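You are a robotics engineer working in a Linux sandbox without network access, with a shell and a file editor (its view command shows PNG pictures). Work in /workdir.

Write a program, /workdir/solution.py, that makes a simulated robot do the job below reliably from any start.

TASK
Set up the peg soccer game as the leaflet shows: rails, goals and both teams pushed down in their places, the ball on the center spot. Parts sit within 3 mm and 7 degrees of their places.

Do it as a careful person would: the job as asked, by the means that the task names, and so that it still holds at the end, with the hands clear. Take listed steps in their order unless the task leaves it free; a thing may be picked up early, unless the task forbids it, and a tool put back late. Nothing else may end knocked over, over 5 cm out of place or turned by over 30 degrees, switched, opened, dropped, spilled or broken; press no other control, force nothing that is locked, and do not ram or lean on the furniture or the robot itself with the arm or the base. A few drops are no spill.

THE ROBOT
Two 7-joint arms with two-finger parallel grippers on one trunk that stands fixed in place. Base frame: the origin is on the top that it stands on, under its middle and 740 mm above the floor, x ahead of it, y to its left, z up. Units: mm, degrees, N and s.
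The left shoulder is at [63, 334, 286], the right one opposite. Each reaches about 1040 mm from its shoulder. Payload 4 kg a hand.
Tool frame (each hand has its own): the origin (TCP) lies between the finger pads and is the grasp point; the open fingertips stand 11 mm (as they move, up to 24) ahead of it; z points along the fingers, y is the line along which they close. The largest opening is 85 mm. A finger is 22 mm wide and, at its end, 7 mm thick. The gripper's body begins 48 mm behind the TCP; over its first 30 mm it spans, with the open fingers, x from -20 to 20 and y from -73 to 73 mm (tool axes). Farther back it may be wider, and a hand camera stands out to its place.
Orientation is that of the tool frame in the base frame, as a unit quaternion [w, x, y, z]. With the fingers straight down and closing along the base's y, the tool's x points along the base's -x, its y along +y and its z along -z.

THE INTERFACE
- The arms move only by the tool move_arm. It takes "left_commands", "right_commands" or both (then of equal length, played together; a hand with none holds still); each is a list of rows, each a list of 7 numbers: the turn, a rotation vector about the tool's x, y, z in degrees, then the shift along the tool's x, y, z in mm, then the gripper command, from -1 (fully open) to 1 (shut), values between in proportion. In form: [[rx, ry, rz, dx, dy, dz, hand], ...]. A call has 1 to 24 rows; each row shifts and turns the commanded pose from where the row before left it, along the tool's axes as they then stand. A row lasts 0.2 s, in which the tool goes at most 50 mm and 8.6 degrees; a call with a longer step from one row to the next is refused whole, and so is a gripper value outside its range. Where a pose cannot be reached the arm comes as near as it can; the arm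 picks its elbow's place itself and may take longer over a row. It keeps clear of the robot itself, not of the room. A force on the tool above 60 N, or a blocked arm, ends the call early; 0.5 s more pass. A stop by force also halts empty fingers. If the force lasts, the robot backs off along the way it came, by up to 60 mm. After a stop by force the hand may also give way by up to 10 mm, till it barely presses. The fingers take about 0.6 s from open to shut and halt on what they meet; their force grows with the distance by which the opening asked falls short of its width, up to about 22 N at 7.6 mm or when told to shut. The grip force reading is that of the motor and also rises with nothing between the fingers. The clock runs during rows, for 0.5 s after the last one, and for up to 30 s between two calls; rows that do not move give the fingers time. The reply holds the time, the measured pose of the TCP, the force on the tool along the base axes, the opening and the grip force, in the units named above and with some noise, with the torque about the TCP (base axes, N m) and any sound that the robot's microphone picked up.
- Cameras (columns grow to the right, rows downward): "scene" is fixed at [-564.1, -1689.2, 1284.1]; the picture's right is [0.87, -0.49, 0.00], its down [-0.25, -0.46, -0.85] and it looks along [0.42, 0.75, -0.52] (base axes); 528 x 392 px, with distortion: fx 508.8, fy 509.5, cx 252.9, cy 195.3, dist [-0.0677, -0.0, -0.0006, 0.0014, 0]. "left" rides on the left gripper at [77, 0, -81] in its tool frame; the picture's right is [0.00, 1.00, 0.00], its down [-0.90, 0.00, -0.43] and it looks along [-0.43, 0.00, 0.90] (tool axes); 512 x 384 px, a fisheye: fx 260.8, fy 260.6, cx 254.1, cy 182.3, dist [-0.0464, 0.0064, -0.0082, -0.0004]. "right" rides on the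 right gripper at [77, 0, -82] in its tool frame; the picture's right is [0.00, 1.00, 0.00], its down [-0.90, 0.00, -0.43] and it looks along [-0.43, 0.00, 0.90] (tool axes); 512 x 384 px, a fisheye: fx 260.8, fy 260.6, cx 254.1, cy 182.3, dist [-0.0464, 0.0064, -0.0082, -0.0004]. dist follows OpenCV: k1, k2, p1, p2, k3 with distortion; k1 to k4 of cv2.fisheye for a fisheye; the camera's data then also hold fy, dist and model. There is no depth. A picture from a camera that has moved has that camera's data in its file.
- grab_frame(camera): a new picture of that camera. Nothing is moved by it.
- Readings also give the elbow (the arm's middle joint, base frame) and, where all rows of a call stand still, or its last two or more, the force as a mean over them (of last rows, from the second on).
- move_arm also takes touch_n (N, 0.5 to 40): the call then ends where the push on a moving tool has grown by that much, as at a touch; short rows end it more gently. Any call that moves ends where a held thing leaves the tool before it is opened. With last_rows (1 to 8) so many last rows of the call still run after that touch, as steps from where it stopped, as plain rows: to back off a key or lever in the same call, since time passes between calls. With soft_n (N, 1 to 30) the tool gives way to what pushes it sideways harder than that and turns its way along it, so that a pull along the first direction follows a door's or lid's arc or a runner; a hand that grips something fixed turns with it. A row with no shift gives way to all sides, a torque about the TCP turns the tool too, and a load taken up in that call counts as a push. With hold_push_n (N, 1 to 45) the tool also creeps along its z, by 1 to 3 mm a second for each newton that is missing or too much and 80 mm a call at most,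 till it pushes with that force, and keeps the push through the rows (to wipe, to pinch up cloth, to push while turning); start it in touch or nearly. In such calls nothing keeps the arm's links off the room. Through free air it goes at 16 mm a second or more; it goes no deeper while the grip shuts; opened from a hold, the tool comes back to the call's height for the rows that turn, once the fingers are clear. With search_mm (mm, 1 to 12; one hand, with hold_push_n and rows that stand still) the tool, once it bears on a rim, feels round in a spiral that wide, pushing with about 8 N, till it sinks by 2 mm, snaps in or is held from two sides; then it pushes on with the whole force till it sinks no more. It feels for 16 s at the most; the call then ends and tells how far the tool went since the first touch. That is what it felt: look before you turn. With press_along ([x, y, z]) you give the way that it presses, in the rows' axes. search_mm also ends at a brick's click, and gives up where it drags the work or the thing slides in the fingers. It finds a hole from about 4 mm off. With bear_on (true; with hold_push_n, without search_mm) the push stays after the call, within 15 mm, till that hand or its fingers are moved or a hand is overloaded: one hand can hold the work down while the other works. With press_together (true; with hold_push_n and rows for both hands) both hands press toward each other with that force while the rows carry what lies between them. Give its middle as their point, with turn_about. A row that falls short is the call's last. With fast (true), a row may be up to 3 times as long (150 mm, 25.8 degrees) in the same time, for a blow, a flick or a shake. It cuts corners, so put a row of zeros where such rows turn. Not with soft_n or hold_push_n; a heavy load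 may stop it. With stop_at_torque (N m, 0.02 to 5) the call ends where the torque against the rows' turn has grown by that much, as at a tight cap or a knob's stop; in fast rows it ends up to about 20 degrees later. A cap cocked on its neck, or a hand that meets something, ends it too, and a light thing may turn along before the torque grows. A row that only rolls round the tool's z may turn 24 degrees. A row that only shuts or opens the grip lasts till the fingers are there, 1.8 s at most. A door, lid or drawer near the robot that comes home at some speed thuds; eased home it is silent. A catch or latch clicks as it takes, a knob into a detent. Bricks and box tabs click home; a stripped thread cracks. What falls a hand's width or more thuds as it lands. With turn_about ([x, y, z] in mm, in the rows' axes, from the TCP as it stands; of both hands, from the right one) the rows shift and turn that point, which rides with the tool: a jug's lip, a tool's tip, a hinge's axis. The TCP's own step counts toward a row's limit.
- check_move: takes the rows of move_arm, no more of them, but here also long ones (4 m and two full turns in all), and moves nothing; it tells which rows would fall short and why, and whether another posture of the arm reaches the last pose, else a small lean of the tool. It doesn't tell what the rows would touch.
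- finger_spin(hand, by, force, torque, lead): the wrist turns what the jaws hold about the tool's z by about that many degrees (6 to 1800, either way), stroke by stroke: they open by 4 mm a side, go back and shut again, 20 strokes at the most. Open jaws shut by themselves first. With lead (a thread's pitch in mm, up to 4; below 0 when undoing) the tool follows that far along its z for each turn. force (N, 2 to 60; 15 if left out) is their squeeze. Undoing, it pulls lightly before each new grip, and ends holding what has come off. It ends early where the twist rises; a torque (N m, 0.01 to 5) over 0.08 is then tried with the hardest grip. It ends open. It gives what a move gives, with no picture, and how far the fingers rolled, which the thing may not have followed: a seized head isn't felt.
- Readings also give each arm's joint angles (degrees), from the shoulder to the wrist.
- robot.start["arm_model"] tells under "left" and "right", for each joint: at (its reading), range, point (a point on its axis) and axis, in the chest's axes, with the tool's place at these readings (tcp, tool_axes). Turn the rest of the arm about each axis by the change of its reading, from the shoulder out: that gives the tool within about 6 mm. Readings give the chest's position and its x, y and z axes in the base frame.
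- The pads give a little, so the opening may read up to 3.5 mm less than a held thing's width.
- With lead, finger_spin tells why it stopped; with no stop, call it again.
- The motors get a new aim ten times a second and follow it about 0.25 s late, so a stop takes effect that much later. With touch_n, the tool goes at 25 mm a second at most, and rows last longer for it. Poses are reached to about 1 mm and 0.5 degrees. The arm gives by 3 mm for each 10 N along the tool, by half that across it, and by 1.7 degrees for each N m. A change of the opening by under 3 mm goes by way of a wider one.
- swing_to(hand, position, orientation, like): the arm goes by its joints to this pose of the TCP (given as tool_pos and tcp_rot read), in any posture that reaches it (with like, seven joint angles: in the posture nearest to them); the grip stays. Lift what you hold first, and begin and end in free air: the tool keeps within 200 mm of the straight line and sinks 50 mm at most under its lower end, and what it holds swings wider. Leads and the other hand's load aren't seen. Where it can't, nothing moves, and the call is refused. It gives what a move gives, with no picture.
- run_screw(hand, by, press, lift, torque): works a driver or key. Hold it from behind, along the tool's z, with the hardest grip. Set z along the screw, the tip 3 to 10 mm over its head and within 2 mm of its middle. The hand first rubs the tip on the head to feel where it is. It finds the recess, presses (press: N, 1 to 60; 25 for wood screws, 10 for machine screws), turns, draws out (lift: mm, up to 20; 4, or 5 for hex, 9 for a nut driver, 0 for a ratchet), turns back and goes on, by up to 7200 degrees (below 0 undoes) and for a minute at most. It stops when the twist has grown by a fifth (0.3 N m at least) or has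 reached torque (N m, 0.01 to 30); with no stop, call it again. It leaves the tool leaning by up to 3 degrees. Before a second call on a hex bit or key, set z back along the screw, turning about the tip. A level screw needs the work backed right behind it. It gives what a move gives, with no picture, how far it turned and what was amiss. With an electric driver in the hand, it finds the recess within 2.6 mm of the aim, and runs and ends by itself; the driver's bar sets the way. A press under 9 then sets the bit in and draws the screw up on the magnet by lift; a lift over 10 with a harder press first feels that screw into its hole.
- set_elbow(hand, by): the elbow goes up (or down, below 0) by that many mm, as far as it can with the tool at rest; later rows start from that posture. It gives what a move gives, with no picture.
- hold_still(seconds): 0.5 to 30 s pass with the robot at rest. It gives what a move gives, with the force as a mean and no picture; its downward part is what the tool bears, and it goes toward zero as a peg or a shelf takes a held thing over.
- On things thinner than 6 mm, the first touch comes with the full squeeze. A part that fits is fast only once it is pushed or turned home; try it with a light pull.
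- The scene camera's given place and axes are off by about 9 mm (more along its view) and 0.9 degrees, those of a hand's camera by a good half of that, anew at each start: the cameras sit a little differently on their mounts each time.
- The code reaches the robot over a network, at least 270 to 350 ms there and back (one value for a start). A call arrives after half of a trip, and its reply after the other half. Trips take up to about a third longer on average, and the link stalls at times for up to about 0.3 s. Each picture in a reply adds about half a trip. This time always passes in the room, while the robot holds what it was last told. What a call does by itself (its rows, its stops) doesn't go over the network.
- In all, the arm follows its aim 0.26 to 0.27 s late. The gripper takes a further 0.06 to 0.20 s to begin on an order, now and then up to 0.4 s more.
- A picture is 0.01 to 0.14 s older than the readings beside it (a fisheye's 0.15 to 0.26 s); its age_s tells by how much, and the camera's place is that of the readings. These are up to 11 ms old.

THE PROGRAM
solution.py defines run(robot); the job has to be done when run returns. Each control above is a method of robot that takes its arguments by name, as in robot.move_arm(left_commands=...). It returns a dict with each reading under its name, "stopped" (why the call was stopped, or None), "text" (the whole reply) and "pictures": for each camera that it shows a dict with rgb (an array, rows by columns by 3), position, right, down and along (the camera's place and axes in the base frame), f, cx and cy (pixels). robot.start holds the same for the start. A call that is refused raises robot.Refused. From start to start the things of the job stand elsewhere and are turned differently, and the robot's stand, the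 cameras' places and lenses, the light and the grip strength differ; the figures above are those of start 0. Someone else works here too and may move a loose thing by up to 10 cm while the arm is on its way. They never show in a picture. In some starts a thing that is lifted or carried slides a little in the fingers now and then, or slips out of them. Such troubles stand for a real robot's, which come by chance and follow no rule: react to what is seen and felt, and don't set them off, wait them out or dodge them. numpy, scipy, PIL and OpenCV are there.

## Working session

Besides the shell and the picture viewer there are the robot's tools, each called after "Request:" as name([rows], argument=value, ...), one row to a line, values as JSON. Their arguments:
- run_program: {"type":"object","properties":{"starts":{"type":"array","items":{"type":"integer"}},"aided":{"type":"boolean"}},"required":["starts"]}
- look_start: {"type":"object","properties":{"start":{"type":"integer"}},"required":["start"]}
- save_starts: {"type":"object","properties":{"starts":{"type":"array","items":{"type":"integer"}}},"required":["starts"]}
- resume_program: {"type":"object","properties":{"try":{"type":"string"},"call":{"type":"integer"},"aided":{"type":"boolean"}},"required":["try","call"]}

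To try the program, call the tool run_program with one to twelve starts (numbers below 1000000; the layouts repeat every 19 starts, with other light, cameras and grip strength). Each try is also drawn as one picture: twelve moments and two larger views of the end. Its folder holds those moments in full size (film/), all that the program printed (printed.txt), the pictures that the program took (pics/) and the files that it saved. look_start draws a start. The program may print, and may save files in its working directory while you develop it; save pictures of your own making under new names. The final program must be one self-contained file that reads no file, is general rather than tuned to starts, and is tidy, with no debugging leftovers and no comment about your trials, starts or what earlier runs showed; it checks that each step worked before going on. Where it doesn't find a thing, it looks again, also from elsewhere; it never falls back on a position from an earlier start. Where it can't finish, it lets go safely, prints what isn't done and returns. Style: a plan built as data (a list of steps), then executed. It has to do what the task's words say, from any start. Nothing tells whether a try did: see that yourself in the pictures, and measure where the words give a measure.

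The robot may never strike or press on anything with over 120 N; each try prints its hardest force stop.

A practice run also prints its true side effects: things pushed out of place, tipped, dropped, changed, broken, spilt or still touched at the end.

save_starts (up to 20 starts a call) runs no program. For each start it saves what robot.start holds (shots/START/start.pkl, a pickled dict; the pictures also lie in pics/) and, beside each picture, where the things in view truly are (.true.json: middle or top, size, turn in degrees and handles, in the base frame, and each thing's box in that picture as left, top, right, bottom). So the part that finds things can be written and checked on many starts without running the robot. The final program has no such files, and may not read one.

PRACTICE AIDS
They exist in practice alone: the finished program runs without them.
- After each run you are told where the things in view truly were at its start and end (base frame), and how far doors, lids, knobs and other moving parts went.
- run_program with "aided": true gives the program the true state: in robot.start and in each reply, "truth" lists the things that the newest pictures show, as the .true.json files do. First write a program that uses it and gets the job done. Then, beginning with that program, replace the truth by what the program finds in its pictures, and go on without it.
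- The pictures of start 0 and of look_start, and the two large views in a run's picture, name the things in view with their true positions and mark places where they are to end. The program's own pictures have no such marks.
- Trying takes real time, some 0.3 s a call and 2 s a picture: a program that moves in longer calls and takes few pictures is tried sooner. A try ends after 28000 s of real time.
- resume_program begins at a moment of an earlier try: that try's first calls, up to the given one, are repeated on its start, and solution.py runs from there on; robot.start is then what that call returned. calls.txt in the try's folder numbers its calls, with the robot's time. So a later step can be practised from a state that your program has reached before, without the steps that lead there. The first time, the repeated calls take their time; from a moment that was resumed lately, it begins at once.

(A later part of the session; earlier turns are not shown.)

```bash
cd /workdir; cat src/a_base.py src/b_view.py
```

```text
"""Sets up the peg soccer game as its leaflet shows.

The program finds the pitch, calibrates the hand cameras on its markings, reads the line-up
from the leaflet and finds the parts. It then builds a plan (a list of steps) and executes it.
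Each part is measured just before it is gripped, watched while it is carried, felt into its
place with light touches and looked at again afterwards.

Units are mm, degrees and N. Poses are 4 x 4 matrices in the robot's base frame.
"""
from copy import copy
from dataclasses import dataclass
from functools import lru_cache, partial, reduce
from itertools import islice, product

import cv2
import numpy as np
from scipy import ndimage
from scipy.spatial.transform import Rotation


class Trouble(Exception):
    """A step did not work; the message says why."""


class NoWay(Trouble):
    """A hand cannot get where it is needed."""


class Moved(Trouble):
    """Things are not where they were seen."""


class Dropped(Trouble):
    """The part has left the fingers."""


# ---------------------------------------------------------------- poses

def frame(position=(0, 0, 0), axes=None):
    pose = np.eye(4)
    pose[:3, 3] = position
    if axes is not None:
        pose[:3, :3] = axes
    return pose


def shift(x=0.0, y=0.0, z=0.0):
    return frame((x, y, z))


def turn(x=0.0, y=0.0, z=0.0):
    return frame(axes=cv2.Rodrigues(np.radians(np.array([x, y, z], float)))[0])


def flat(x, y, yaw=0.0, z=0.0):
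    return shift(x, y, z) @ turn(z=yaw)


def inverse(pose):
    return frame(-pose[:3, :3].T @ pose[:3, 3], pose[:3, :3].T)


def carry(pose, points):
    return np.asarray(points, float) @ pose[:3, :3].T + pose[:3, 3]


def turn_of(pose):
    return Rotation.from_matrix(pose[:3, :3]).as_rotvec(degrees=True)


def blend(a, b, share):
    step = inverse(a) @ b
    return a @ shift(*(share * step[:3, 3])) @ turn(*(share * turn_of(step)))


def norm(vectors):
    return np.sqrt(np.einsum("...i,...i", vectors, vectors))


def unit(vectors):
    vectors = np.asarray(vectors, float)
    return vectors / (norm(vectors)[..., None] + 1e-12)


def wrap(angle):
    return (angle + 180) % 360 - 180


def bearing(vector):
    return np.degrees(np.arctan2(vector[..., 1], vector[..., 0]))


def circle(count):
    angles = (np.arange(count) + 0.5) * 2 * np.pi / count
    return np.c_[np.cos(angles), np.sin(angles)]


def angle_between(a, b):
    return np.degrees(np.arccos(np.clip(np.sum(unit(a) * unit(b), -1), -1, 1)))


def swing(a, b):
    """The shortest turn that takes direction a to direction b."""
    return turn(*(unit(np.cross(a, b)) * angle_between(a, b)))


UP = np.array([0.0, 0.0, 1.0])
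FINGERS_DOWN = turn(x=180)


def hand_pose(position, heading, lean=(0.0, 0.0)):
    """Fingers down with the camera toward heading, then leaned about the base's x and y."""
    return frame(position) @ turn(*lean) @ turn(z=heading) @ FINGERS_DOWN


def heading_and_lean(pose):
    lean = swing(-UP, pose[:3, 2])
    return bearing(lean[:3, :3].T @ pose[:3, 0]), turn_of(lean)[:2]


# ---------------------------------------------------------------- room taken by things

class Block:
    """A box with rounded edges; with two half sizes of zero it is a rod."""

    def __init__(self, pose, half, radius=0.0):
        self.pose, self.half, self.radius = pose, np.array(half, float), radius

    def local(self, points):
        """The points' x, y and z along the block's axes."""
        points = (points - self.pose[:3, 3]) @ self.pose[:3, :3]
        return points[..., 0], points[..., 1], points[..., 2]

    def at(self, pose):
        return Block(pose @ self.pose, self.half, self.radius)

    def distance(self, points):
        beyond = [np.abs(along) - half for along, half in zip(self.local(points), self.half)]
        outside = np.sqrt(sum(np.maximum(b, 0) ** 2 for b in beyond))
        return outside + np.minimum(reduce(np.maximum, beyond), 0) - self.radius

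    def hides(self, points, eye, margin=0.0):
        """Which points have the block between them and the eye."""
        enter, leave = 0.0, 1.0
        for start, end, half in zip(self.local(points), self.local(eye), self.half + 0.85 * self.radius + margin):
            way = end - start + 1e-7
            first, second = (-half - start) / way, (half - start) / way
            enter, leave = np.maximum(enter, np.minimum(first, second)), np.minimum(leave, np.maximum(first, second))
        return enter < leave

    def beads(self, spacing):
        """Spheres (x, y, z, radius) that outline the block."""
        lines = [np.linspace(-h, h, int(np.ceil(2 * h / spacing)) + 1) for h in self.half]
        points = np.array(list(product(*lines)))
        points = points[(np.abs(points) >= self.half - 1e-6).any(1)]
        return np.c_[carry(self.pose, points), np.full(len(points), self.radius)]


def block(xs, ys, zs, radius=0.0):
    spans = np.array([xs, ys, zs], float)
    return Block(frame(spans.mean(1)), np.abs(spans[:, 1] - spans[:, 0]) / 2, radius)


def rod(a, b, radius):
    a, b = np.array(a, float), np.array(b, float)
    return Block(frame((a + b) / 2) @ swing(UP, b - a), (0, 0, norm(b - a) / 2), radius)


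def hidden(points, eye, blocks):
    return reduce(np.logical_or, [item.hides(points, eye) for item in blocks], np.zeros(points.shape[:-1], bool))


def gaps(poses, beads, blocks, enough=40.0):
    """For each pose, the least distance of the beads from the blocks, capped at enough."""
    poses = np.asarray(poses)
    least = np.full(len(poses), enough)
    frames, sizes = np.array([item.pose for item in blocks]), np.array([item.half + item.radius for item in blocks])
    for group in np.array_split(beads[np.argsort(beads[:, 2])], 1 + len(beads) // 150):
        points = group[:, :3] @ poses[:, :3, :3].transpose(0, 2, 1) + poses[:, None, :3, 3]
        span = (norm(group[:, :3] - group[:, :3].mean(0)) + group[:, 3]).max()
        middles = (points.mean(1) - frames[:, None, :3, 3]) @ frames[:, :3, :3]
        nearest = norm(np.maximum(np.abs(middles) - sizes[:, None], 0)) - span
        for k in np.flatnonzero((nearest < least).any(1)):
            near = nearest[k] < least
            least[near] = np.minimum(least[near], (blocks[k].distance(points[near]) - group[:, 3]).min(1))
    return least


# ---------------------------------------------------------------- the robot's shape

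FULL_OPENING = 85.0
UPPER_ARM, FOREARM, HAND_LENGTH = 420.8, 314.4, 309.5
CAMERA_MOUNT = shift(76.9, 0, -81.4) @ turn(y=-25.5) @ turn(z=90)
MAST = [rod((0, 0, -40), (0, 0, 10), 60), block((-130, 70), (-28, 28), (60, 108)),
        rod((0, 0, 100), (-170, 0, 750), 22)]


def fingertip(opening):
    """How far the fingertips stand ahead of the TCP."""
    return 24.5 - 13.2 * (max(opening, 0.0) / FULL_OPENING) ** 2.6


def finger_blocks(opening):
    tip, face = fingertip(opening), opening / 2
    blocks = []
    for side in (-1, 1):
        blocks += [
            block((-10, 10), (side * (face + 1), side * (face + 6.5)), (tip - 38, tip - 1), 1),
            block((-7, 7), (side * (face + 8), side * (face + 13.5)), (tip - 42, tip - 7), 1),
            block((-8, 8), (side * (face + 6), side * (face + 24)), (tip - 50, tip - 48), 6),
            rod((-6, side * (face + 23), tip - 50), (-6, side * (55 + opening / 12), tip - 94), 8),
            rod((6, side * (face + 23), tip - 50), (6, side * (55 + opening / 12), tip - 94), 8),
            rod((-12, side * (face + 8), tip - 56), (-12, side * 14, -68), 8),
            rod((12, side * (face + 8), tip - 56), (12, side * 14, -68), 8)]
    return blocks + [block((-10, 10), (-16, 16), (-80, -58), 10)]


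@lru_cache(maxsize=None)
def hand_beads(opening):
    fingers = [item.beads(7 + item.radius) for item in finger_blocks(opening)]
    body = [rod((0, 0, -118), (0, 0, -150), 42), rod((0, 0, -170), (0, 0, -310), 47),
            block((-48, -42), (-8, 8), (-118, -89), 10), block((72, 90), (-6, 6), (-108, -90), 11),
            rod((40, 0, -125), (70, 0, -108), 10), block((45, 62), (-22, 22), (-170, -150), 26)]
    return np.vstack(fingers + [item.beads(item.radius) for item in body])


# ---------------------------------------------------------------- pictures

def colour_score(rgb, colour):
    """From -1 (not that colour) to 1 (that colour), for white-balanced pixels."""
    r, g, b = rgb[..., 0], rgb[..., 1], rgb[..., 2]
    total = r + g + b + 30
    red = (r - g - np.maximum(g - b, 0)) / total
    margin = {
        "green": lambda: (g - np.maximum(r, b)) / total - 0.045,
        "red": lambda: (red - 0.135) * 0.7,
        "blue": lambda: (b - np.maximum(r, g)) / total - 0.085,
        "yellow": lambda: np.minimum((g - b) / total - 0.165, (r - g) / total + 0.02),
        "wood": lambda: np.minimum(np.minimum((r - b) / total - 0.07, 0.17 - red), (r - g) / total + 0.02),
        "plain": lambda: 0.06 - (np.maximum(np.maximum(r, g), b) - np.minimum(np.minimum(r, g), b)) / total,
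    }[colour]()
    return np.clip(margin / 0.035, -1, 1)


def white_balance(rgb):
    """Gains that turn the table, the walls and the paper grey."""
    pixels = rgb.reshape(-1, 3)[::7].astype(float)
    pixels = pixels[(pixels.min(1) > 70) & (pixels.max(1) < 250)]
    gains = np.ones(3)
    for tolerance in (0.35, 0.15, 0.08):
        balanced = pixels * gains
        grey = pixels[np.ptp(balanced, axis=1) < tolerance * balanced.max(1)]
        if len(grey) > 100:
            gains = np.median(grey.mean(1, keepdims=True) / grey, axis=0)
    return gains.astype(np.float32)


class View:
    """A picture, with the means to relate its pixels to points in the room."""

    def __init__(self, picture, gains, tool=None, mount=CAMERA_MOUNT, opening=FULL_OPENING, camera="scene"):
        self.rgb = cv2.GaussianBlur(picture["rgb"].astype(np.float32) * gains, (0, 0), 0.7)
        self.white = reduce(np.minimum, cv2.split(self.rgb))
        self.focal = np.array([picture["f"], picture.get("fy", picture["f"])])
        self.centre = np.array([picture["cx"], picture["cy"]])
        self.dist = np.array(picture.get("dist", np.zeros(5)), float)
        self.fisheye = picture.get("model") == "fisheye"
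        axes = Rotation.from_matrix(np.stack([picture[k] for k in ("right", "down", "along")], 1))
        self.pose = frame(picture["position"], axes.as_matrix())
        self.tool, self.opening, self.camera = None, opening, camera
        self.scores = {}
        self.clear = np.ones(self.rgb.shape[:2], np.float32)
        if tool is not None:
            self.tool = frame(tool[:3, 3], self.pose[:3, :3] @ CAMERA_MOUNT[:3, :3].T)
            self.remount(mount)

    @property
    def eye(self):
        return self.pose[:3, 3]

    def remount(self, mount):
        """Takes a new estimate of the camera's place on the hand, and masks the hand out."""
        self.pose = self.tool @ mount
        hidden = np.zeros(self.rgb.shape[:2], np.uint8)
        for item in finger_blocks(self.opening):
            corners = Block(item.pose, item.half + item.radius).beads(20)[:, :3]
            pixels = self.project(carry(self.tool, corners)).round().astype(np.int32)
            cv2.fillConvexPoly(hidden, cv2.convexHull(pixels), 1)
        rows, columns = np.indices(hidden.shape)
        hidden[np.hypot(columns - self.centre[0], rows - self.centre[1]) > 256] = 1
        self.clear = 1 - cv2.dilate(hidden, np.ones((5, 5), np.uint8)).astype(np.float32)

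    def seen_from(self, pose):
        """The same view, with its place given in the frame of this pose."""
        view = copy(self)
        view.pose = inverse(pose) @ self.pose
        return view

    def project(self, points, pose=None):
        pose = self.pose if pose is None else pose
        local = (points - pose[:3, 3]) @ pose[:3, :3]
        radius = np.hypot(local[..., 0], local[..., 1]) + 1e-9
        angle = np.minimum(np.arctan2(radius, local[..., 2]), 1.3 if self.fisheye else 0.8)
        k = self.dist
        if self.fisheye:
            t = angle ** 2
            spread = angle * (1 + t * (k[0] + t * (k[1] + t * (k[2] + t * k[3]))))
        else:
            t = np.tan(angle) ** 2
            spread = np.tan(angle) * (1 + t * (k[0] + t * k[1]))
        return local[..., :2] * (spread / radius)[..., None] * self.focal + self.centre

    def scale_at(self, points):
        """Pixels per mm."""
        return self.focal[0] / norm(points - self.eye)

    @staticmethod
    def sample(image, pixels):
        pixels = np.asarray(pixels, np.float32)
        grid = pixels.reshape(-1, 2)
        padded = np.pad(grid, ((0, -len(grid) % 1024), (0, 0))).reshape(-1, 1024, 2)
        if not len(padded):
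            return np.zeros(pixels.shape[:-1] + image.shape[2:], np.float32)
        values = cv2.remap(image, padded, None, cv2.INTER_LINEAR)
        return values.reshape(-1, *image.shape[2:])[:len(grid)].reshape(pixels.shape[:-1] + image.shape[2:])

    def score(self, colour, points, pixels):
        if colour == "white spot":
            return self.white_spot(pixels, 10 * self.scale_at(points))
        if colour not in self.scores:
            self.scores[colour] = colour_score(self.rgb, colour)
        return self.sample(self.scores[colour], pixels)

    def white_spot(self, pixels, radius):
        """From -1 to 1: whether there is a white spot of this radius, with darker things round it."""
        ring = circle(8)[:, None, :] * radius.reshape(-1, 1)
        inside, around = (np.sort(self.sample(self.white, pixels.reshape(-1, 2) + k * ring), 0) for k in (0.4, 1.5))
        return np.clip(((inside[3] - around[-2]) / (around[-2] + 30) - 0.05) / 0.1, -1, 1).reshape(radius.shape)

    def sees(self, pixels):
        return self.sample(self.clear, pixels) > 0.99


def mean_score(views, colour, points, weights=None):
    """The colour's score at these points, averaged over the views that show them."""
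    total, count = np.zeros(points.shape[:-1]), np.zeros(points.shape[:-1])
    for view, weight in zip(views, weights or [1.0] * len(views)):
        pixels = view.project(points)
        weight = weight * view.sample(view.clear, pixels)
        total += weight * view.score(colour, points, pixels)
        count += weight
    return total / (count + 0.3)


def table_grid(centre, reach, step):
    xs = np.arange(-reach, reach + step / 2, step)
    return np.stack(np.meshgrid(centre[0] + xs, centre[1] + xs, [0.0], indexing="ij"), -1)[:, :, 0]


def search(views, marks, centre, reach, yaws, step=5.0):
    """Slides a pattern of marks (x, y, z, colour, weight) over the table; gives the best score and pose."""
    margin = int(max(np.hypot(mark[0], mark[1]) for mark in marks) / step) + 2
    grid = table_grid(centre, round(reach / step) * step + margin * step, step)
    maps = {key: mean_score(views, key[1], grid + key[0] * UP).astype(np.float32)
            for key in {mark[2:4] for mark in marks}}
    size = len(grid) - 2 * margin
    best, best_yaw = np.full((size, size), -np.inf), np.zeros((size, size))
    for yaw in yaws:
        offsets = np.round(carry(turn(z=yaw), [mark[:3] for mark in marks]) / step).astype(int) + margin
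        total = np.zeros((size, size), np.float32)
        for (i, j, _), mark in zip(offsets, marks):
            total += mark[4] * maps[mark[2:4]][i:i + size, j:j + size]
        best_yaw[total > best] = yaw
        best = np.maximum(best, total)
    i, j = np.unravel_index(ndimage.uniform_filter(best, 3).argmax(), best.shape)
    return best[i, j] / sum(abs(mark[4]) for mark in marks), flat(*grid[i + margin, j + margin, :2], best_yaw[i, j])


def marks_on(xs, ys, z, colour, weight):
    """Marks on a grid, which share the given weight."""
    return [(x, y, z, colour, weight / (len(xs) * len(ys))) for x in xs for y in ys]


def profiles(view, points, tangents, outward, reach):
    """Colours along short lines across a curve: (pixels, normals, offsets, colours, fully seen)."""
    pixels = view.project(points)
    along = view.project(points + 0.2 * tangents) - pixels
    normals = unit(np.stack([along[:, 1], -along[:, 0]], 1))
    normals *= np.where(np.sum((view.project(points + 0.2 * outward) - pixels) * normals, 1) < 0, -1, 1)[:, None]
    offsets = np.arange(-round(2 * reach) - 8, round(2 * reach) + 9) / 2
    lines = pixels[:, None] + offsets[None, :, None] * normals[:, None]
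    seen = view.sees(lines[:, [4, len(offsets) // 2, -5]]).all(1)
    return pixels, normals, offsets[8:-8], view.sample(view.rgb, lines), seen


def beside(values, pixels):
    """The values that many pixels further out along each profile."""
    start = 8 + round(2 * pixels)
    return values[:, start:values.shape[1] - 16 + start]


def peak_offsets(strength, offsets, preference):
    """Where each row's best peak is, its column, and whether it is a true peak."""
    inner = strength[:, 1:-1]
    is_peak = (inner >= strength[:, :-2]) & (inner > strength[:, 2:])
    column = np.where(is_peak, inner * preference[:, 1:-1], -1).argmax(1)
    rows = np.arange(len(column))
    before, top, after = (strength[rows, column + k] for k in range(3))
    fine = np.clip(0.5 * (before - after) / np.minimum(before - 2 * top + after, -1e-6), -1, 1)
    return offsets[column + 1] + fine / 2, column + 1, is_peak[rows, column]


@dataclass
class Matches:
    """Model points, the pixels where their edges were found, and the edges' normals."""
    view: View
    points: np.ndarray
    pixels: np.ndarray
    normals: np.ndarray
    tried: int

    def misses(self, pose, camera=None):
        return np.sum((self.view.project(carry(pose, self.points), camera) - self.pixels) * self.normals, 1)


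@dataclass
class Fit:
    """A pose, and the share and number of the visible model points that lie on a found edge."""
    pose: np.ndarray
    share: float
    hits: int


def support(matches, pose):
    """The share and number of the visible model points that are within a pixel or 0.6 mm of their edge."""
    hits = sum(np.count_nonzero(np.abs(m.misses(pose)) < np.maximum(1, 0.6 * m.view.scale_at(carry(pose, m.points))))
               for m in matches)
    return hits / max(sum(m.tried for m in matches), 1), hits


def improve(misses, values, sizes, scale):
    """One robust least-squares step; the values are expected to stay within about their sizes."""
    errors = misses(values)
    slopes = np.stack([(misses(values + step) - errors) / step.max() for step in np.diag(sizes) / 100], 1)
    change = np.zeros(len(values))
    for _ in range(6):
        weighted = slopes.T / (scale ** 2 + (errors + slopes @ change) ** 2)
        change = -np.linalg.solve(weighted @ slopes + np.diag(sizes ** -2.0), weighted @ errors + values / sizes ** 2)
    return values + change


def refine(match, views, pose, freedom, reaches=(7, 4, 2.5)):
    """Fits a pose to edges; gives it with its support. freedom is (how to adjust a pose, by how much)."""
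    adjust, sizes = freedom
    start, values = pose, np.zeros(len(sizes))
    for reach in reaches:
        matches = [match(view, pose, reach) for view in views]

        def misses(x):
            trial = adjust(start, x)
            return np.concatenate([m.misses(trial) for m in matches])

        values = improve(misses, values, np.array(sizes, float), reach / 4)
        pose = adjust(start, values)
    return Fit(pose, *support([match(view, pose, 2.5) for view in views], pose))


def sliding(pose, x):
    """A shift along the table and a turn about the vertical."""
    return shift(x[0], x[1]) @ frame(pose[:3, 3], turn(z=x[2])[:3, :3] @ pose[:3, :3])


def about(point):
    """Shifts and turns of a pose about one of its own points."""
    there, back = shift(*point), shift(*np.negative(point))
    return lambda pose, x: pose @ there @ shift(*x[:3]) @ turn(*x[3:]) @ back


ON_TABLE = sliding, (20, 20, 10)


# ---------------------------------------------------------------- the pitch

PITCH_TOP = 18.0
FIELD_HOLES = list(product((-48, 48), (-60, -20, 20, 60))) + [(0, -40), (0, 40)]
KEEPER_HOLES = {"red": (0, 85), "blue": (0, -85)}
PITCH_MARKS = (marks_on((-88, -60, 60, 88), np.linspace(-138, 138, 7), PITCH_TOP, "green", 3)
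               + marks_on((-15, 15), (-55, 0, 55), PITCH_TOP, "green", 0.5)
               + marks_on((-18, 18), (88, 102, 118), PITCH_TOP, "red", 1)
               + marks_on((-18, 18), (-88, -102, -118), PITCH_TOP, "blue", 1)
               + marks_on((-112, 112), np.linspace(-130, 130, 5), PITCH_TOP, "green", -1)
               + marks_on((-80, 0, 80), (-162, 162), PITCH_TOP, "green", -0.6))


def pitch_markings():
    """Rows of x, y, normal x, normal y, and 1 for a hole's rim or 0 for a white line."""
    rows = []
    for side in (-1, 1):
        rows += [(side * 77.25, y, 1, 0, 0) for y in np.arange(-122, 123, 6)]
        rows += [(x, side * 128.45, 0, 1, 0) for x in np.arange(-72, 73, 4)]
        rows += [(x, side * 75.65, 0, 1, 0) for x in np.arange(-28, 29, 4)]
        rows += [(side * x, -0.1, 0, 1, 0) for x in np.arange(30, 73, 4)]
        rows += [(x, side * y, 1, 0, 0) for x in (-33.3, 33.3) for y in np.arange(81, 107, 4)]
    rings = [(0, 0, 25.0, 28, 0)] + [(x, y, 5.15, 10, 1) for x, y in FIELD_HOLES + list(KEEPER_HOLES.values())]
    rings += [(x, y, 4.3, 8, 1) for x, y in product((-28, 28), (-115, 115))]
    for x, y, radius, count, rim in rings:
        rows += [(x + radius * c, y + radius * s, c, s, rim) for c, s in circle(count)]
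    return np.array(rows, float)


MARKINGS = pitch_markings()


def match_pitch(view, pose, reach, blocks=()):
    points = np.c_[MARKINGS[:, :2], np.full(len(MARKINGS), PITCH_TOP)]
    outward = np.c_[MARKINGS[:, 2:4], np.zeros(len(MARKINGS))] @ pose[:3, :3].T
    pixels, normals, offsets, colours, seen = profiles(view, carry(pose, points), np.cross(UP, outward), outward, reach)
    seen &= ~hidden(carry(pose, points), view.eye, blocks)
    white, bright, rim = colours.min(2), colours.max(2), MARKINGS[:, 4:] > 0
    ridge = beside(white, 0) - (beside(white, -2) + beside(white, 2)) / 2
    strength = np.where(rim, beside(bright, 1) - beside(bright, -1), ridge)
    contrast = np.where(rim, strength, beside(white, 0) - np.maximum(beside(white, -3.5), beside(white, 3.5)))
    painted = np.max([colour_score(beside(colours, 3.5), c) for c in ("green", "red", "blue")], 0) > 0
    where, column, found = peak_offsets(strength, offsets, painted * (contrast > 8) + 1e-3)
    rows = np.arange(len(points))
    found &= seen & painted[rows, column] & (contrast[rows, column] > 8)
    return Matches(view, points[found], (pixels + where[:, None] * normals)[found], normals[found], seen.sum())


def calibrate(views, mount, pitch):
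    """Fits a camera's place on its hand, together with the pitch's pose, to views of the pitch."""
    values, sizes = np.zeros(9), np.array([8, 8, 8, 0.8, 0.8, 0.8, 60, 60, 20])
    step = inverse(CAMERA_MOUNT) @ mount
    values[:6] = *step[:3, 3], *turn_of(step)

    def estimates(x):
        return CAMERA_MOUNT @ shift(*x[:3]) @ turn(*x[3:6]), pitch @ flat(*x[6:])

    for reach in (10, 7, 4, 2.5, 2.5):
        matches = [match_pitch(view, estimates(values)[1], reach) for view in views]

        def misses(x):
            camera, pose = estimates(x)
            return np.concatenate([m.misses(pose, m.view.tool @ camera) for m in matches])

        values = improve(misses, values, sizes, reach / 6)
        for view in views:
            view.remount(estimates(values)[0])
    mount, pitch = estimates(values)
    return mount, pitch, min(support([m], pitch)[0] for m in matches)
```

```bash
cd /workdir; cat src/c_parts.py src/d_arm.py
```

```text
# ---------------------------------------------------------------- shapes and their outlines

def cuboid(xs, ys, zs):
    return np.array(list(product(xs, ys, zs)), float)


def turned(profile, x=0.0):
    """Points on a round, upright piece, from pairs of radius and height."""
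    return np.array([(x + r * c, r * s, z) for r, z in profile for c, s in circle(28)])


def sphere(radius, height):
    return turned([(radius * np.sin(a), height - radius * np.cos(a)) for a in np.linspace(0.05, 3.09, 15)])


@dataclass(eq=False)
class Shape:
    """Convex pieces (points, colours) for the eye, and blocks for the hands to avoid."""
    pieces: list
    blocks: list

    def __post_init__(self):
        self.points = np.vstack([points for points, _ in self.pieces])
        self.middle = (self.points.min(0) + self.points.max(0)) / 2
        self.size = np.ptp(self.points, axis=0)
        self.colours = sorted({colour for _, colours in self.pieces for colour in colours})

    def outline(self, eye, spacing):
        """Silhouette points, an angle of spacing apart, their tangents, normals and colour flags."""
        axes = swing(UP, unit(self.points - eye).mean(0))[:3, :3]
        hulls, found = [], []
        for piece, _ in self.pieces:
            local = (piece - eye) @ axes
            order = cv2.convexHull((1000 * local[:, :2] / np.maximum(local[:, 2:], 1)).astype(np.float32),
                                   returnPoints=False)[:, 0]
            corners = piece[np.append(order, order[0])]
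            normals = unit(np.cross(corners[:-1] - eye, corners[1:] - eye))
            hulls.append((corners, normals * -np.sign(np.sum(normals @ (piece.mean(0) - eye)))))
        for (corners, normals), (_, colours) in zip(hulls, self.pieces):
            arc = np.append(0, np.cumsum(norm(np.diff(unit(corners - eye), axis=0))))
            steps = np.arange(spacing / 2, arc[-1], spacing)
            side = np.searchsorted(arc, steps) - 1
            points = np.stack([np.interp(steps, arc, corners[:, k]) for k in range(3)], 1)
            probes = unit(points - eye) + 0.004 * normals[side]
            free = np.all([(probes @ other.T).max(1) > 0 for _, other in hulls], 0)
            flags = np.tile([colour in colours for colour in self.colours], (len(points), 1))
            found.append(np.hstack([points, np.cross(unit(points - eye), normals[side]), normals[side], flags])[free])
        return np.hsplit(np.vstack(found), [3, 6, 9])

    def matcher(self, blocks=(), held=False):
        """A function that finds this shape's edges in a view, where the blocks do not hide them."""
        in_front = {}

        def match(view, pose, reach):
            if view not in in_front:
                in_front[view] = [item for item in blocks
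                                  if item.hides(carry(pose, self.middle), view.eye, norm(self.size) / 2 + 15)]
            spacing = max(2.0, self.size.max() / 50) / norm(view.eye - pose[:3, 3])
            points, tangents, outward, flags = self.outline(carry(inverse(pose), view.eye), spacing)
            placed, axes = carry(pose, points), pose[:3, :3].T
            pixels, normals, offsets, colours, seen = profiles(view, placed, tangents @ axes, outward @ axes, reach)
            if held:
                seen = (np.abs(pixels - view.centre) < (200, 160)).all(1) & view.sees(pixels + 4 * normals)
            seen &= ~hidden(placed, view.eye, in_front[view])
            own = np.max([np.where(flags[:, [k]], colour_score(colours, colour), -1)
                          for k, colour in enumerate(self.colours)], 0)
            inside, outside = np.maximum(beside(own, -1.5), beside(own, -2.5)), beside(own, 2.5)
            strength = norm(beside(colours, 1) - beside(colours, -1))
            preference = np.clip(inside + 0.7, 0.01, 1) * (2 - outside) * np.exp(-0.7 * (offsets / reach) ** 2)
            where, column, found = peak_offsets(strength, offsets, preference)
            rows = np.arange(len(points))
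            found &= seen & ((inside[rows, column] > -0.5) | held) & (strength[rows, column] > 11)
            return Matches(view, points[found], (pixels + where[:, None] * normals)[found], normals[found], seen.sum())

        return match


# ---------------------------------------------------------------- the kit

def player_shape(colour):
    return Shape([(turned([(4, 0), (5, 1), (5, 11)]), ["wood"]), (turned([(9, 11), (9, 37), (5.5, 41)]), [colour]),
                  (sphere(7.3, 47), [colour, "wood"])],
                 [rod((0, 0, 5), (0, 0, 12), 5), rod((0, 0, 17), (0, 0, 34), 9.5), rod((0, 0, 46), (0, 0, 47), 7.5)])


def rail_shape(pieces, colours):
    return Shape([(cuboid(xs, (-3, 3), zs), colours) for xs, zs in pieces],
                 [block(xs, (-3, 3), zs) for xs, zs in pieces])


def board_shape(x, y, top):
    return Shape([(cuboid((-x, x), (-y, y), (0, top)), ["wood"])], [block((-x, x), (-y, y), (0, top))])


LONG_RAIL_SHAPE = rail_shape([((-130.5, 130.5), (11, 43)), ((-150, 150), (11, 27)), ((-150, -137.5), (11, 43)),
                              ((137.5, 150), (11, 43)), ((-99, -71), (0, 12)), ((71, 99), (0, 12))], ["wood"])
END_RAIL_SHAPE = rail_shape([((-81.5, 81.5), (0, 32)), ((-100, 100), (16, 32)), ((-100, -88.5), (0, 32)),
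                             ((88.5, 100), (0, 32))], ["wood", "yellow"])
GOAL_SHAPE = Shape([(points, ["plain"]) for points in (
    cuboid((-34, 34), (-5, 5), (60, 72)), turned([(4, 0), (4, 61)], -28), turned([(4, 0), (4, 61)], 28))],
    [block((-34, 34), (-5, 5), (60, 72)), rod((-28, 0, 4), (-28, 0, 60), 4), rod((28, 0, 4), (28, 0, 60), 4)])
BALL_SHAPE = Shape([(sphere(10, 10), ["plain"])], [Block(shift(z=10), (0, 0, 0), 10)])

BOARD_TOP = 16.0
RACK_MARKS = (marks_on(np.linspace(-108, 108, 7), (-56, -30, 0, 30, 56), BOARD_TOP, "wood", 3)
              + marks_on((-132, 132), (-55, -35, -15), BOARD_TOP, "wood", -1)
              + marks_on(np.linspace(-108, 108, 7), (-78, 84), BOARD_TOP, "wood", -1.5))
LONG_RAIL_MARKS = marks_on((-142, -130, 130, 142), (17, 51), 32, "wood", 1)
STAND_MARKS = (marks_on(np.linspace(-140, 140, 9), (-36, 0, 36), BOARD_TOP, "wood", 3)
               + marks_on(np.linspace(-140, 140, 9), (-56, 56), BOARD_TOP, "wood", -2)
               + marks_on((-161, 161), (-30, 0, 30), BOARD_TOP, "wood", -1))
PAD_POINT = (0, 0, 14)


def grip_at(point, depth, tilt, width):
    """A part's pose in the tool frame when the fingertips reach by depth past this point of it."""
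    return inverse(shift(*point) @ turn(y=tilt) @ FINGERS_DOWN @ shift(z=depth - fingertip(width)))


def edge_grips(top, depth, width, places):
    """Pairs of cost and grip, for a flat part taken by its upper edge."""
    return [(abs(tilt) / 10 + abs(along) / 15, grip_at((along, 0, top), depth - abs(tilt) / 8, tilt, width))
            for along in places for tilt in (0, -12, 12, -25)]


def player_grips():
    grips = [(2 + abs(z - 25) / 8 + abs(abs(tilt) - 90) / 15, grip_at((0, 0, z), 6 - abs(abs(tilt) - 90) / 6, tilt, 18))
             for tilt in (-90, 90, -75, 75) for z in (25, 17, 33)]
    for tilt in (0, -10, 10, -20, 20, -30, 30, -38, 38, -45, -52, -58):
        cos, sin = np.cos(np.radians(tilt)), abs(np.sin(np.radians(tilt)))
        for cost, depth, lowest in ((0, 14, 16), (0.5, 14, 21), (1, (6.5 - 11 * cos) / max(sin, 0.5), 15.5)):
            grips.append((cost + abs(tilt) / 12, grip_at((0, 0, lowest + depth * cos + 11 * sin), depth, tilt, 18)))
    return grips


def ball_grips():
    return [(abs(tilt) / 10 + abs(aside) / 4, grip_at((aside, 0, 10), 6 - abs(tilt) / 5.5, tilt, 20))
            for tilt in (0, -10, 10, -20, 20) for aside in (0, -5, 5)]


@dataclass(eq=False)
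class Kind:
    """A sort of part. Its frame has z up from the middle of its foot; the fingers close along y.

    feet: where along x it enters its place; depth: how far; play: how far off (x, y) it still goes in."""
    name: str
    colour: str
    shape: Shape
    width: float
    grips: list
    feet: tuple
    depth: float
    play: tuple

    @property
    def round(self):
        return len(self.feet) == 1

    @property
    def spins(self):
        """The turns that leave the part looking the same."""
        return [turn(z=angle) for angle in range(0, 360, 12 if self.round else 180)]

    @property
    def opening(self):
        return self.width + 16


LONG_RAIL = Kind("long rail", "wood", LONG_RAIL_SHAPE, 6, edge_grips(43, 21, 6, (0, -25, 25)), (-85, 85), 11, (1.6, 0.6))
END_RAIL = Kind("end rail", "yellow", END_RAIL_SHAPE, 6, edge_grips(32, 16, 6, (0, -25, 25)), (-85, 85), 32, (1.4, 1.4))
GOAL = Kind("goal", "plain", GOAL_SHAPE, 10, edge_grips(72, 18, 10, (0,)), (-28, 28), 12, (1.0, 1.0))
PLAYERS = {team: Kind(team + " player", team, player_shape(team), 18, player_grips(), (0,), 11, (1.1, 1.1))
           for team in KEEPER_HOLES}
BALL = Kind("ball", "white spot", BALL_SHAPE, 20, ball_grips(), (0,), 1, (3.0, 3.0))
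RACK_PLACES = [(END_RAIL, shift(0, -51, 4)), (END_RAIL, shift(0, -17, 4)),
               (LONG_RAIL, shift(0, 17, 5)), (LONG_RAIL, shift(0, 51, 5))]
GOAL_PLACES = [shift(x, y, 4) for x in (-75, 75) for y in (-24, 24)]


@dataclass(eq=False)
class Board:
    """The pitch, the rack or the team stand."""
    name: str
    shape: Shape
    marks: list
    pose: np.ndarray = None

    def block(self):
        return self.shape.blocks[0].at(self.pose)


@dataclass(eq=False)
class Part:
    """A part where it rests; one that sits in a board moves along with it."""
    kind: Kind
    pose: np.ndarray
    board: Board = None
    placed: bool = False
    set_aside: bool = False

    @property
    def upright(self):
        return angle_between(self.pose[:3, 2], UP) < 3

    @property
    def middle(self):
        return carry(self.pose, self.kind.shape.middle)

    def blocks(self):
        return [item.at(self.pose) for item in self.kind.shape.blocks]

    def beads(self):
        return np.vstack([item.beads(8) for item in self.blocks()])


# ---------------------------------------------------------------- finding things

def views_of(views, point, blocks=(), count=4):
    """The nearest views that show the point."""
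    nearest = sorted(views, key=lambda view: norm(view.eye - point))
    showing = (view for view in nearest if view.sees(view.project(point)) and not hidden(point, view.eye, blocks))
    return list(islice(showing, count))


def peaks(values, grid, least, apart=5):
    values = cv2.GaussianBlur(values.astype(np.float32), (0, 0), 1)
    spots = np.argwhere((values >= ndimage.maximum_filter(values, apart)) & (values > least))
    return [grid[tuple(spot)] for spot in sorted(spots, key=lambda spot: -values[tuple(spot)])]


def floor_under(point, boards):
    """The height of the table or board at this point."""
    tops = [2 * item.half[2] for item in boards if item.distance(np.array([point[0], point[1], 8.0])) < 0]
    return max(tops, default=0.0)


def fit_player(kind, views, spot, boards, blocks):
    """Tries the ways in which a player can rest near the spot."""
    cube = table_grid(spot, 30, 3)[:, :, None] + np.arange(3, 76, 3)[:, None] * UP
    labels, count = ndimage.label(mean_score(views, kind.colour, cube) > 0.5)
    blobs = [cube[labels == k + 1] for k in range(count)] or [spot[None]]
    blob = min(blobs, key=lambda points: norm(points - spot).min() - len(points) ** (1 / 3))
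    floor, match = floor_under(blob.mean(0), boards), kind.shape.matcher(blocks)

    def resting(height, tilt=0, yaw=0):
        x, y, _ = np.average(blob, 0, 1 / (1 + (blob[:, 2] - height) ** 4 / 200))
        return flat(x, y, yaw, height) @ turn(y=tilt) @ shift(z=-25)

    fits = [refine(match, views, resting(z + 25), ON_TABLE) for z in ((floor, floor - 11) if floor else (0,))]
    if max(fit.share for fit in fits) < 0.68:
        for tilt, height, freedom, penalty in ((90, floor + 9, ON_TABLE, 0.02),
                                               (50, floor + 19, (about((0, 0, 27)), (6, 6, 6, 15, 15, 1)), 0.08)):
            starts = [resting(height, tilt, yaw) for yaw in range(0, 360, 30)]
            rough = max((refine(match, views[:3], pose, freedom, (7, 4)) for pose in starts), key=lambda fit: fit.share)
            fits.append(refine(match, views, rough.pose, freedom))
            fits[-1].share -= penalty
    return max(fits, key=lambda fit: fit.share)


def fit_ball(kind, views, spot, boards, blocks):
    """Fits the ball's outline, and counts the fit only as far as all around it is darker."""
    pose = flat(*spot[:2], z=floor_under(spot, boards))
    fit = refine(kind.shape.matcher(blocks), views, pose, (about((0, 0, 10)), (8, 8, 0.5, 1, 1, 1)))
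    centre, darker = carry(fit.pose, (0, 0, 10)), []
    for view in views:
        rim = carry(fit.pose, kind.shape.outline(carry(inverse(fit.pose), view.eye), 0.01)[0])
        inside, around = (view.sample(view.white, view.project(centre + k * (rim - centre))) for k in (0.5, 1.45))
        darker.append(np.mean(around < 0.9 * np.percentile(inside, 75)))
    fit.share *= np.median(darker) ** 2
    return fit


def find_small_parts(views, centre, reach, boards, blocks):
    """The players and balls within reach of the centre, as (support, part), best first."""
    grid = table_grid(centre, reach, 4.0)
    tall = [item for item in blocks if item.half.max() + item.radius > 45 and item not in boards]
    weights = [np.clip(350 / norm(grid - view.eye), 0, 1) ** 3
               * ~hidden(grid + 30 * UP, view.eye, tall) for view in views]
    found = []
    for kind in (*PLAYERS.values(), BALL):
        heights = np.array((10, 27) if kind is BALL else (9, 30, 48))
        layers = np.array([mean_score(views, kind.colour, grid + z * UP, weights) for z in heights])
        for spot in peaks(layers.max(0), grid + heights[layers.argmax(0)][..., None] * UP, -0.1 if kind is BALL else 0.1):
            taken = blocks + [item for _, part in found for item in part.blocks()]
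            near = [] if any(item.distance(spot) < 3 for item in taken) else views_of(views, spot + 6 * UP, taken)
            if not near:
                continue
            fit = (fit_ball if kind is BALL else fit_player)(kind, near, spot, boards, taken)
            part = Part(kind, fit.pose)
            if fit.share > (0.55 if kind is BALL else 0.45) and fit.hits > 20 and all(item.distance(part.middle) > 5 for item in taken):
                found.append((fit.share, part))
    return sorted(found, key=lambda item: -item[0])


# ---------------------------------------------------------------- the leaflet

SHEET = turn(y=-60)
DIAGRAM_ON_SHEET = SHEET @ shift(51.5, -100.3)
DIAGRAM_SCALE = 0.344
LEAFLET_BLOCKS = [block((0, 309), (-211, 211), (-100, 0)).at(SHEET), block((110, 197), (-211, 211), (0, 190))]
WALL_BLOCKS = [block((200, 900), (-2000, 2000), (0, 2000)), block((150, 200), (120, 2000), (330, 450))]


def on_diagram(x, y):
    """Where a point of the pitch is drawn in the view from above, in the leaflet's frame."""
    return carry(DIAGRAM_ON_SHEET, (DIAGRAM_SCALE * x, DIAGRAM_SCALE * y, 0))


def find_leaflet(views, pitch):
    """Finds the leaflet by its view from above; gives the Fit."""
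    centre = on_diagram(0, 0) * (1, 1, 0)
    marks = [(*(on_diagram(x, y) - centre).round(1), colour, weight) for x, y, _, colour, weight in PITCH_MARKS]
    pose = search(views, marks, pitch[:2, 3] + (200, -60), 200, range(-20, 21, 4), 3.0)[1] @ shift(*-centre)
    corners = np.array([on_diagram(x, y) for x, y in product((-100, 100), (-150, 150))])
    diagram = Shape([(corners, ["green"])], [])
    return refine(diagram.matcher(), views_of(views, carry(pose, on_diagram(0, 0)), count=5), pose, ON_TABLE)


def read_line_up(views, leaflet):
    """The holes of each team, goalkeeper first, as the view from above shows them; None if unclear."""
    views = views_of(views, carry(leaflet, on_diagram(0, 0)), count=3)
    dots = np.array([[on_diagram(*(hole + 4 * way)) for way in circle(6)] for hole in np.array(FIELD_HOLES)])
    colours = np.mean([view.sample(view.rgb, view.project(carry(leaflet, dots))) for view in views], (0, 2))
    line_up = {}
    for team, channel in (("red", 0), ("blue", 2)):
        shares = colours[:, channel] / colours.sum(1)
        order = np.argsort(-shares)
        if shares[order[2]] - shares[order[3]] < 0.04:
            return None
        line_up[team] = [KEEPER_HOLES[team]] + [FIELD_HOLES[k] for k in sorted(order[:3])]
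    return line_up


# ---------------------------------------------------------------- an arm

ROW_SHIFT, ROW_TURN, ROWS_PER_CALL = 45.0, 8.3, 24
ROLL_LIMIT = 163.0


class Arm:
    """One arm: its readings, its commanded pose (aim), its camera and the part it holds (in the tool frame)."""

    def __init__(self, robot, name):
        self.robot, self.name = robot, name
        model = robot.start["arm_model"][name]
        self.base = np.array(model["point"][0][:2])
        self.shoulder = np.array([*self.base, robot.start["chest position"][2]])
        self.roll_sign = -np.sign(np.dot(model["axis"][6], model["tool_axes"][2]))
        self.note(robot.start)
        self.aim, self.doubt = self.pose, np.full(2, 2.0)
        self.command = -1.0
        self.gains = white_balance(robot.start["pictures"][name]["rgb"])
        self.mount = CAMERA_MOUNT
        self.held = None

    def note(self, reply):
        w, x, y, z = reply[self.name + "_tcp_rot"]
        self.pose = frame(reply[self.name + "_tool_pos"], Rotation.from_quat([x, y, z, w]).as_matrix())
        self.opening = reply[self.name + "_gripper_width"]
        self.force = np.array(reply.get(self.name + "_mean force", reply[self.name + "_force"]))
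        self.torque = np.array(reply[self.name + "_ft_torque"])
        self.joints = np.array(reply[self.name + "_joint angles"])
        self.elbow = np.array(reply[self.name + "_elbow"])

    def blocks(self):
        """The room that the arm takes, as the other arm has to see it."""
        wrist = carry(self.pose, (0, 0, -HAND_LENGTH))
        return [rod(self.shoulder, self.elbow, 55), rod(self.elbow, wrist, 50),
                rod(wrist, carry(self.pose, (0, 0, -90)), 50),
                block((-45, 90), (-60, 60), (-170, -60), 10).at(self.pose),
                *(item.at(self.pose) for item in finger_blocks(self.opening) + (self.held.blocks() if self.held else []))]

    def beads(self):
        beads = hand_beads(round(self.opening))
        return np.vstack([beads, self.held.beads()]) if self.held else beads

    def wrist_of(self, poses):
        return poses[..., :3, 3] - HAND_LENGTH * poses[..., :3, 2] - self.shoulder

    def roll_of(self, poses):
        """The hand's roll from the middle of the last joint's range."""
        across, along = poses[..., :3, 0], poses[..., :3, 2]
        upright = across[..., :2] + along[..., :2] * across[..., 2:] / (1.001 - along[..., 2:])
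        return wrap(bearing(upright) - bearing(self.wrist_of(poses)))

    def strain(self, poses):
        """0 for an easy pose, rising to 1 at the edge of the arm's reach; more beyond it."""
        poses = np.asarray(poses)
        wrist = self.wrist_of(poses)
        length, out = norm(wrist), norm(wrist[:, :2])
        cosine = (FOREARM ** 2 + length ** 2 - UPPER_ARM ** 2) / (2 * FOREARM * length)
        slope = np.arctan2(wrist[:, 2], out) - np.arccos(np.clip(cosine, -1, 1))
        forearm = np.c_[unit(wrist[:, :2]) * np.cos(slope)[:, None], np.sin(slope)]
        bend = angle_between(forearm, poses[:, :3, 2])
        roll = np.abs(self.roll_of(poses))
        return np.max([np.zeros(len(poses)), (length - 620) / 95, (330 - length) / 72, (260 - out) / 80,
                       (bend - 90) / 20, (roll - ROLL_LIMIT + 35) / 35], 0)

    def rows_through(self, poses, shift_per_row=np.inf, turn_per_row=np.inf):
        path = [self.aim]
        for goal in poses:
            start, step = path[-1], inverse(path[-1]) @ goal
            count = int(max(norm(step[:3, 3]) / shift_per_row, norm(turn_of(step)) / turn_per_row)) + 1
            path += [blend(start, goal, (k + 1) / count) for k in range(count)]
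        steps = [inverse(a) @ b for a, b in zip(path, path[1:])]
        return path, [[*map(float, turn_of(s)), *map(float, s[:3, 3]), self.command] for s in steps]

    def can_follow(self, poses):
        if len(poses) > ROWS_PER_CALL:
            poses = [poses[k] for k in np.linspace(0, len(poses) - 4, ROWS_PER_CALL - 3).round().astype(int)] + poses[-3:]
        try:
            reply = self.robot.check_move(**{self.name + "_commands": self.rows_through(poses)[1]})
        except self.robot.Refused:
            return False
        return "fall short" not in reply["text"]

    def move(self, poses, pace=ROW_SHIFT, rest=0, touch=None):
        """Goes through the poses. Gives the reason if the robot stopped early, else None."""
        path, rows = self.rows_through(poses, pace, min(ROW_TURN, 1 + pace / 2))
        path += path[-1:] * rest
        rows += [[0.0] * 6 + [self.command]] * rest
        options = {} if touch is None else {"touch_n": float(touch)}
        size = int(np.ceil(len(rows) / np.ceil(len(rows) / ROWS_PER_CALL)))
        for first in range(0, len(rows), size):
            reply = self.robot.move_arm(**{self.name + "_commands": rows[first:first + size]}, **options)
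            self.note(reply)
            stopped = self.track_aim(path[first:first + size + 1], reply)
            if self.held and self.opening < self.held.kind.width - 4.5:
                kind, self.held = self.held.kind, None
                raise Dropped(f"the {kind.name} slipped out of the {self.name} hand", self, kind)
            if stopped:
                return stopped
        return None

    def track_aim(self, path, reply):
        """Keeps the estimate of the commanded pose, about which the real one wanders a little."""
        if reply["stopped"] and "row's line" in reply["stopped"]:
            fine = [blend(a, b, share) for a, b in zip(path, path[1:]) for share in np.linspace(0, 1, 11)]
            self.aim = min(fine, key=lambda pose: norm(pose[:3, 3] - self.pose[:3, 3]))
            return reply["stopped"]
        length = norm(path[-1][:3, 3] - path[0][:3, 3])
        error = inverse(path[-1]) @ self.pose
        if reply["stopped"] or norm(error[:3, 3]) > 12 + length / 50 or norm(turn_of(error)) > 3:
            self.aim, self.doubt = self.pose, np.ones(2)
            return reply["stopped"] or "it fell short"
        self.aim = path[-1]
        if norm(self.force) < 2.5 and not np.allclose(path[0], path[-1]):
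            noise = 0.6 if norm(path[-1][:3, 3] - path[max(len(path) - 6, 0)][:3, 3]) < 25 else 3.0
            self.doubt = self.doubt + (0.02 + (length / 130) ** 2, 0.02)
            gains = self.doubt / (self.doubt + noise)
            self.aim = self.aim @ shift(*(gains[0] * error[:3, 3])) @ turn(*(gains[1] * turn_of(error)))
            self.doubt = self.doubt * (1 - gains)
        return None

    def go(self, poses, pace=ROW_SHIFT, rest=0, touch=None):
        stopped = self.move(poses, pace, rest, touch)
        if stopped:
            raise Trouble(f"the {self.name} arm did not arrive: {stopped}")

    def set_opening(self, opening):
        self.command = float(np.clip(1 - 2 * opening / FULL_OPENING, -1, 1))

    def fingers(self, opening):
        self.set_opening(opening)
        self.move([self.aim], rest=1)

    def lift(self, height, pace=15.0):
        self.go([shift(z=height) @ self.aim], pace, rest=2)

    def picture(self):
        picture = self.robot.grab_frame(camera=self.name)["pictures"][self.name]
        return View(picture, self.gains, self.pose, self.mount, self.opening, self.name)

    def crossing(self, start, goal, height, bow):
        """Poses from start to goal that pass at the given height, with the wrist circling the base.

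        bow pulls the middle of the way toward the base (or pushes it out), in mm."""
        heading, lean = zip(heading_and_lean(start), heading_and_lean(goal))
        wrist = self.wrist_of(np.array([start, goal]))
        out, around = norm(wrist[:, :2]), bearing(wrist)
        by_joints = self.roll_sign * (self.joints[6] + self.joints[4] * np.cos(np.radians(self.joints[5])))
        roll = by_joints + wrap(heading[0] - around[0] - by_joints), wrap(heading[1] - around[1])
        levels = max(height, start[2, 3]), max(height, goal[2, 3])
        length = max(np.hypot(out[1] - out[0], out.max() * np.radians(around[1] - around[0])), 2 * abs(bow))
        twist = np.hypot(roll[1] - roll[0] + around[1] - around[0], norm(lean[1] - lean[0]))
        count = int(max(np.hypot(length, levels[1] - levels[0]) / (ROW_SHIFT - 8), twist / (ROW_TURN - 0.5))) + 1
        poses = []
        for share in np.linspace(0, 1, count + 1):
            def between(pair):
                return pair[0] + share * (pair[1] - pair[0])

            pose = hand_pose((0, 0, 0), between(around) + between(roll), between(lean))
            radius = between(out) - bow * np.sin(np.pi * share)
            pose[:3, 3] = self.shoulder + carry(turn(z=between(around)), (radius, 0, 0)) + HAND_LENGTH * pose[:3, 2]
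            pose[2, 3] = between(levels)
            poses.append(pose)
        return poses + [goal]
```

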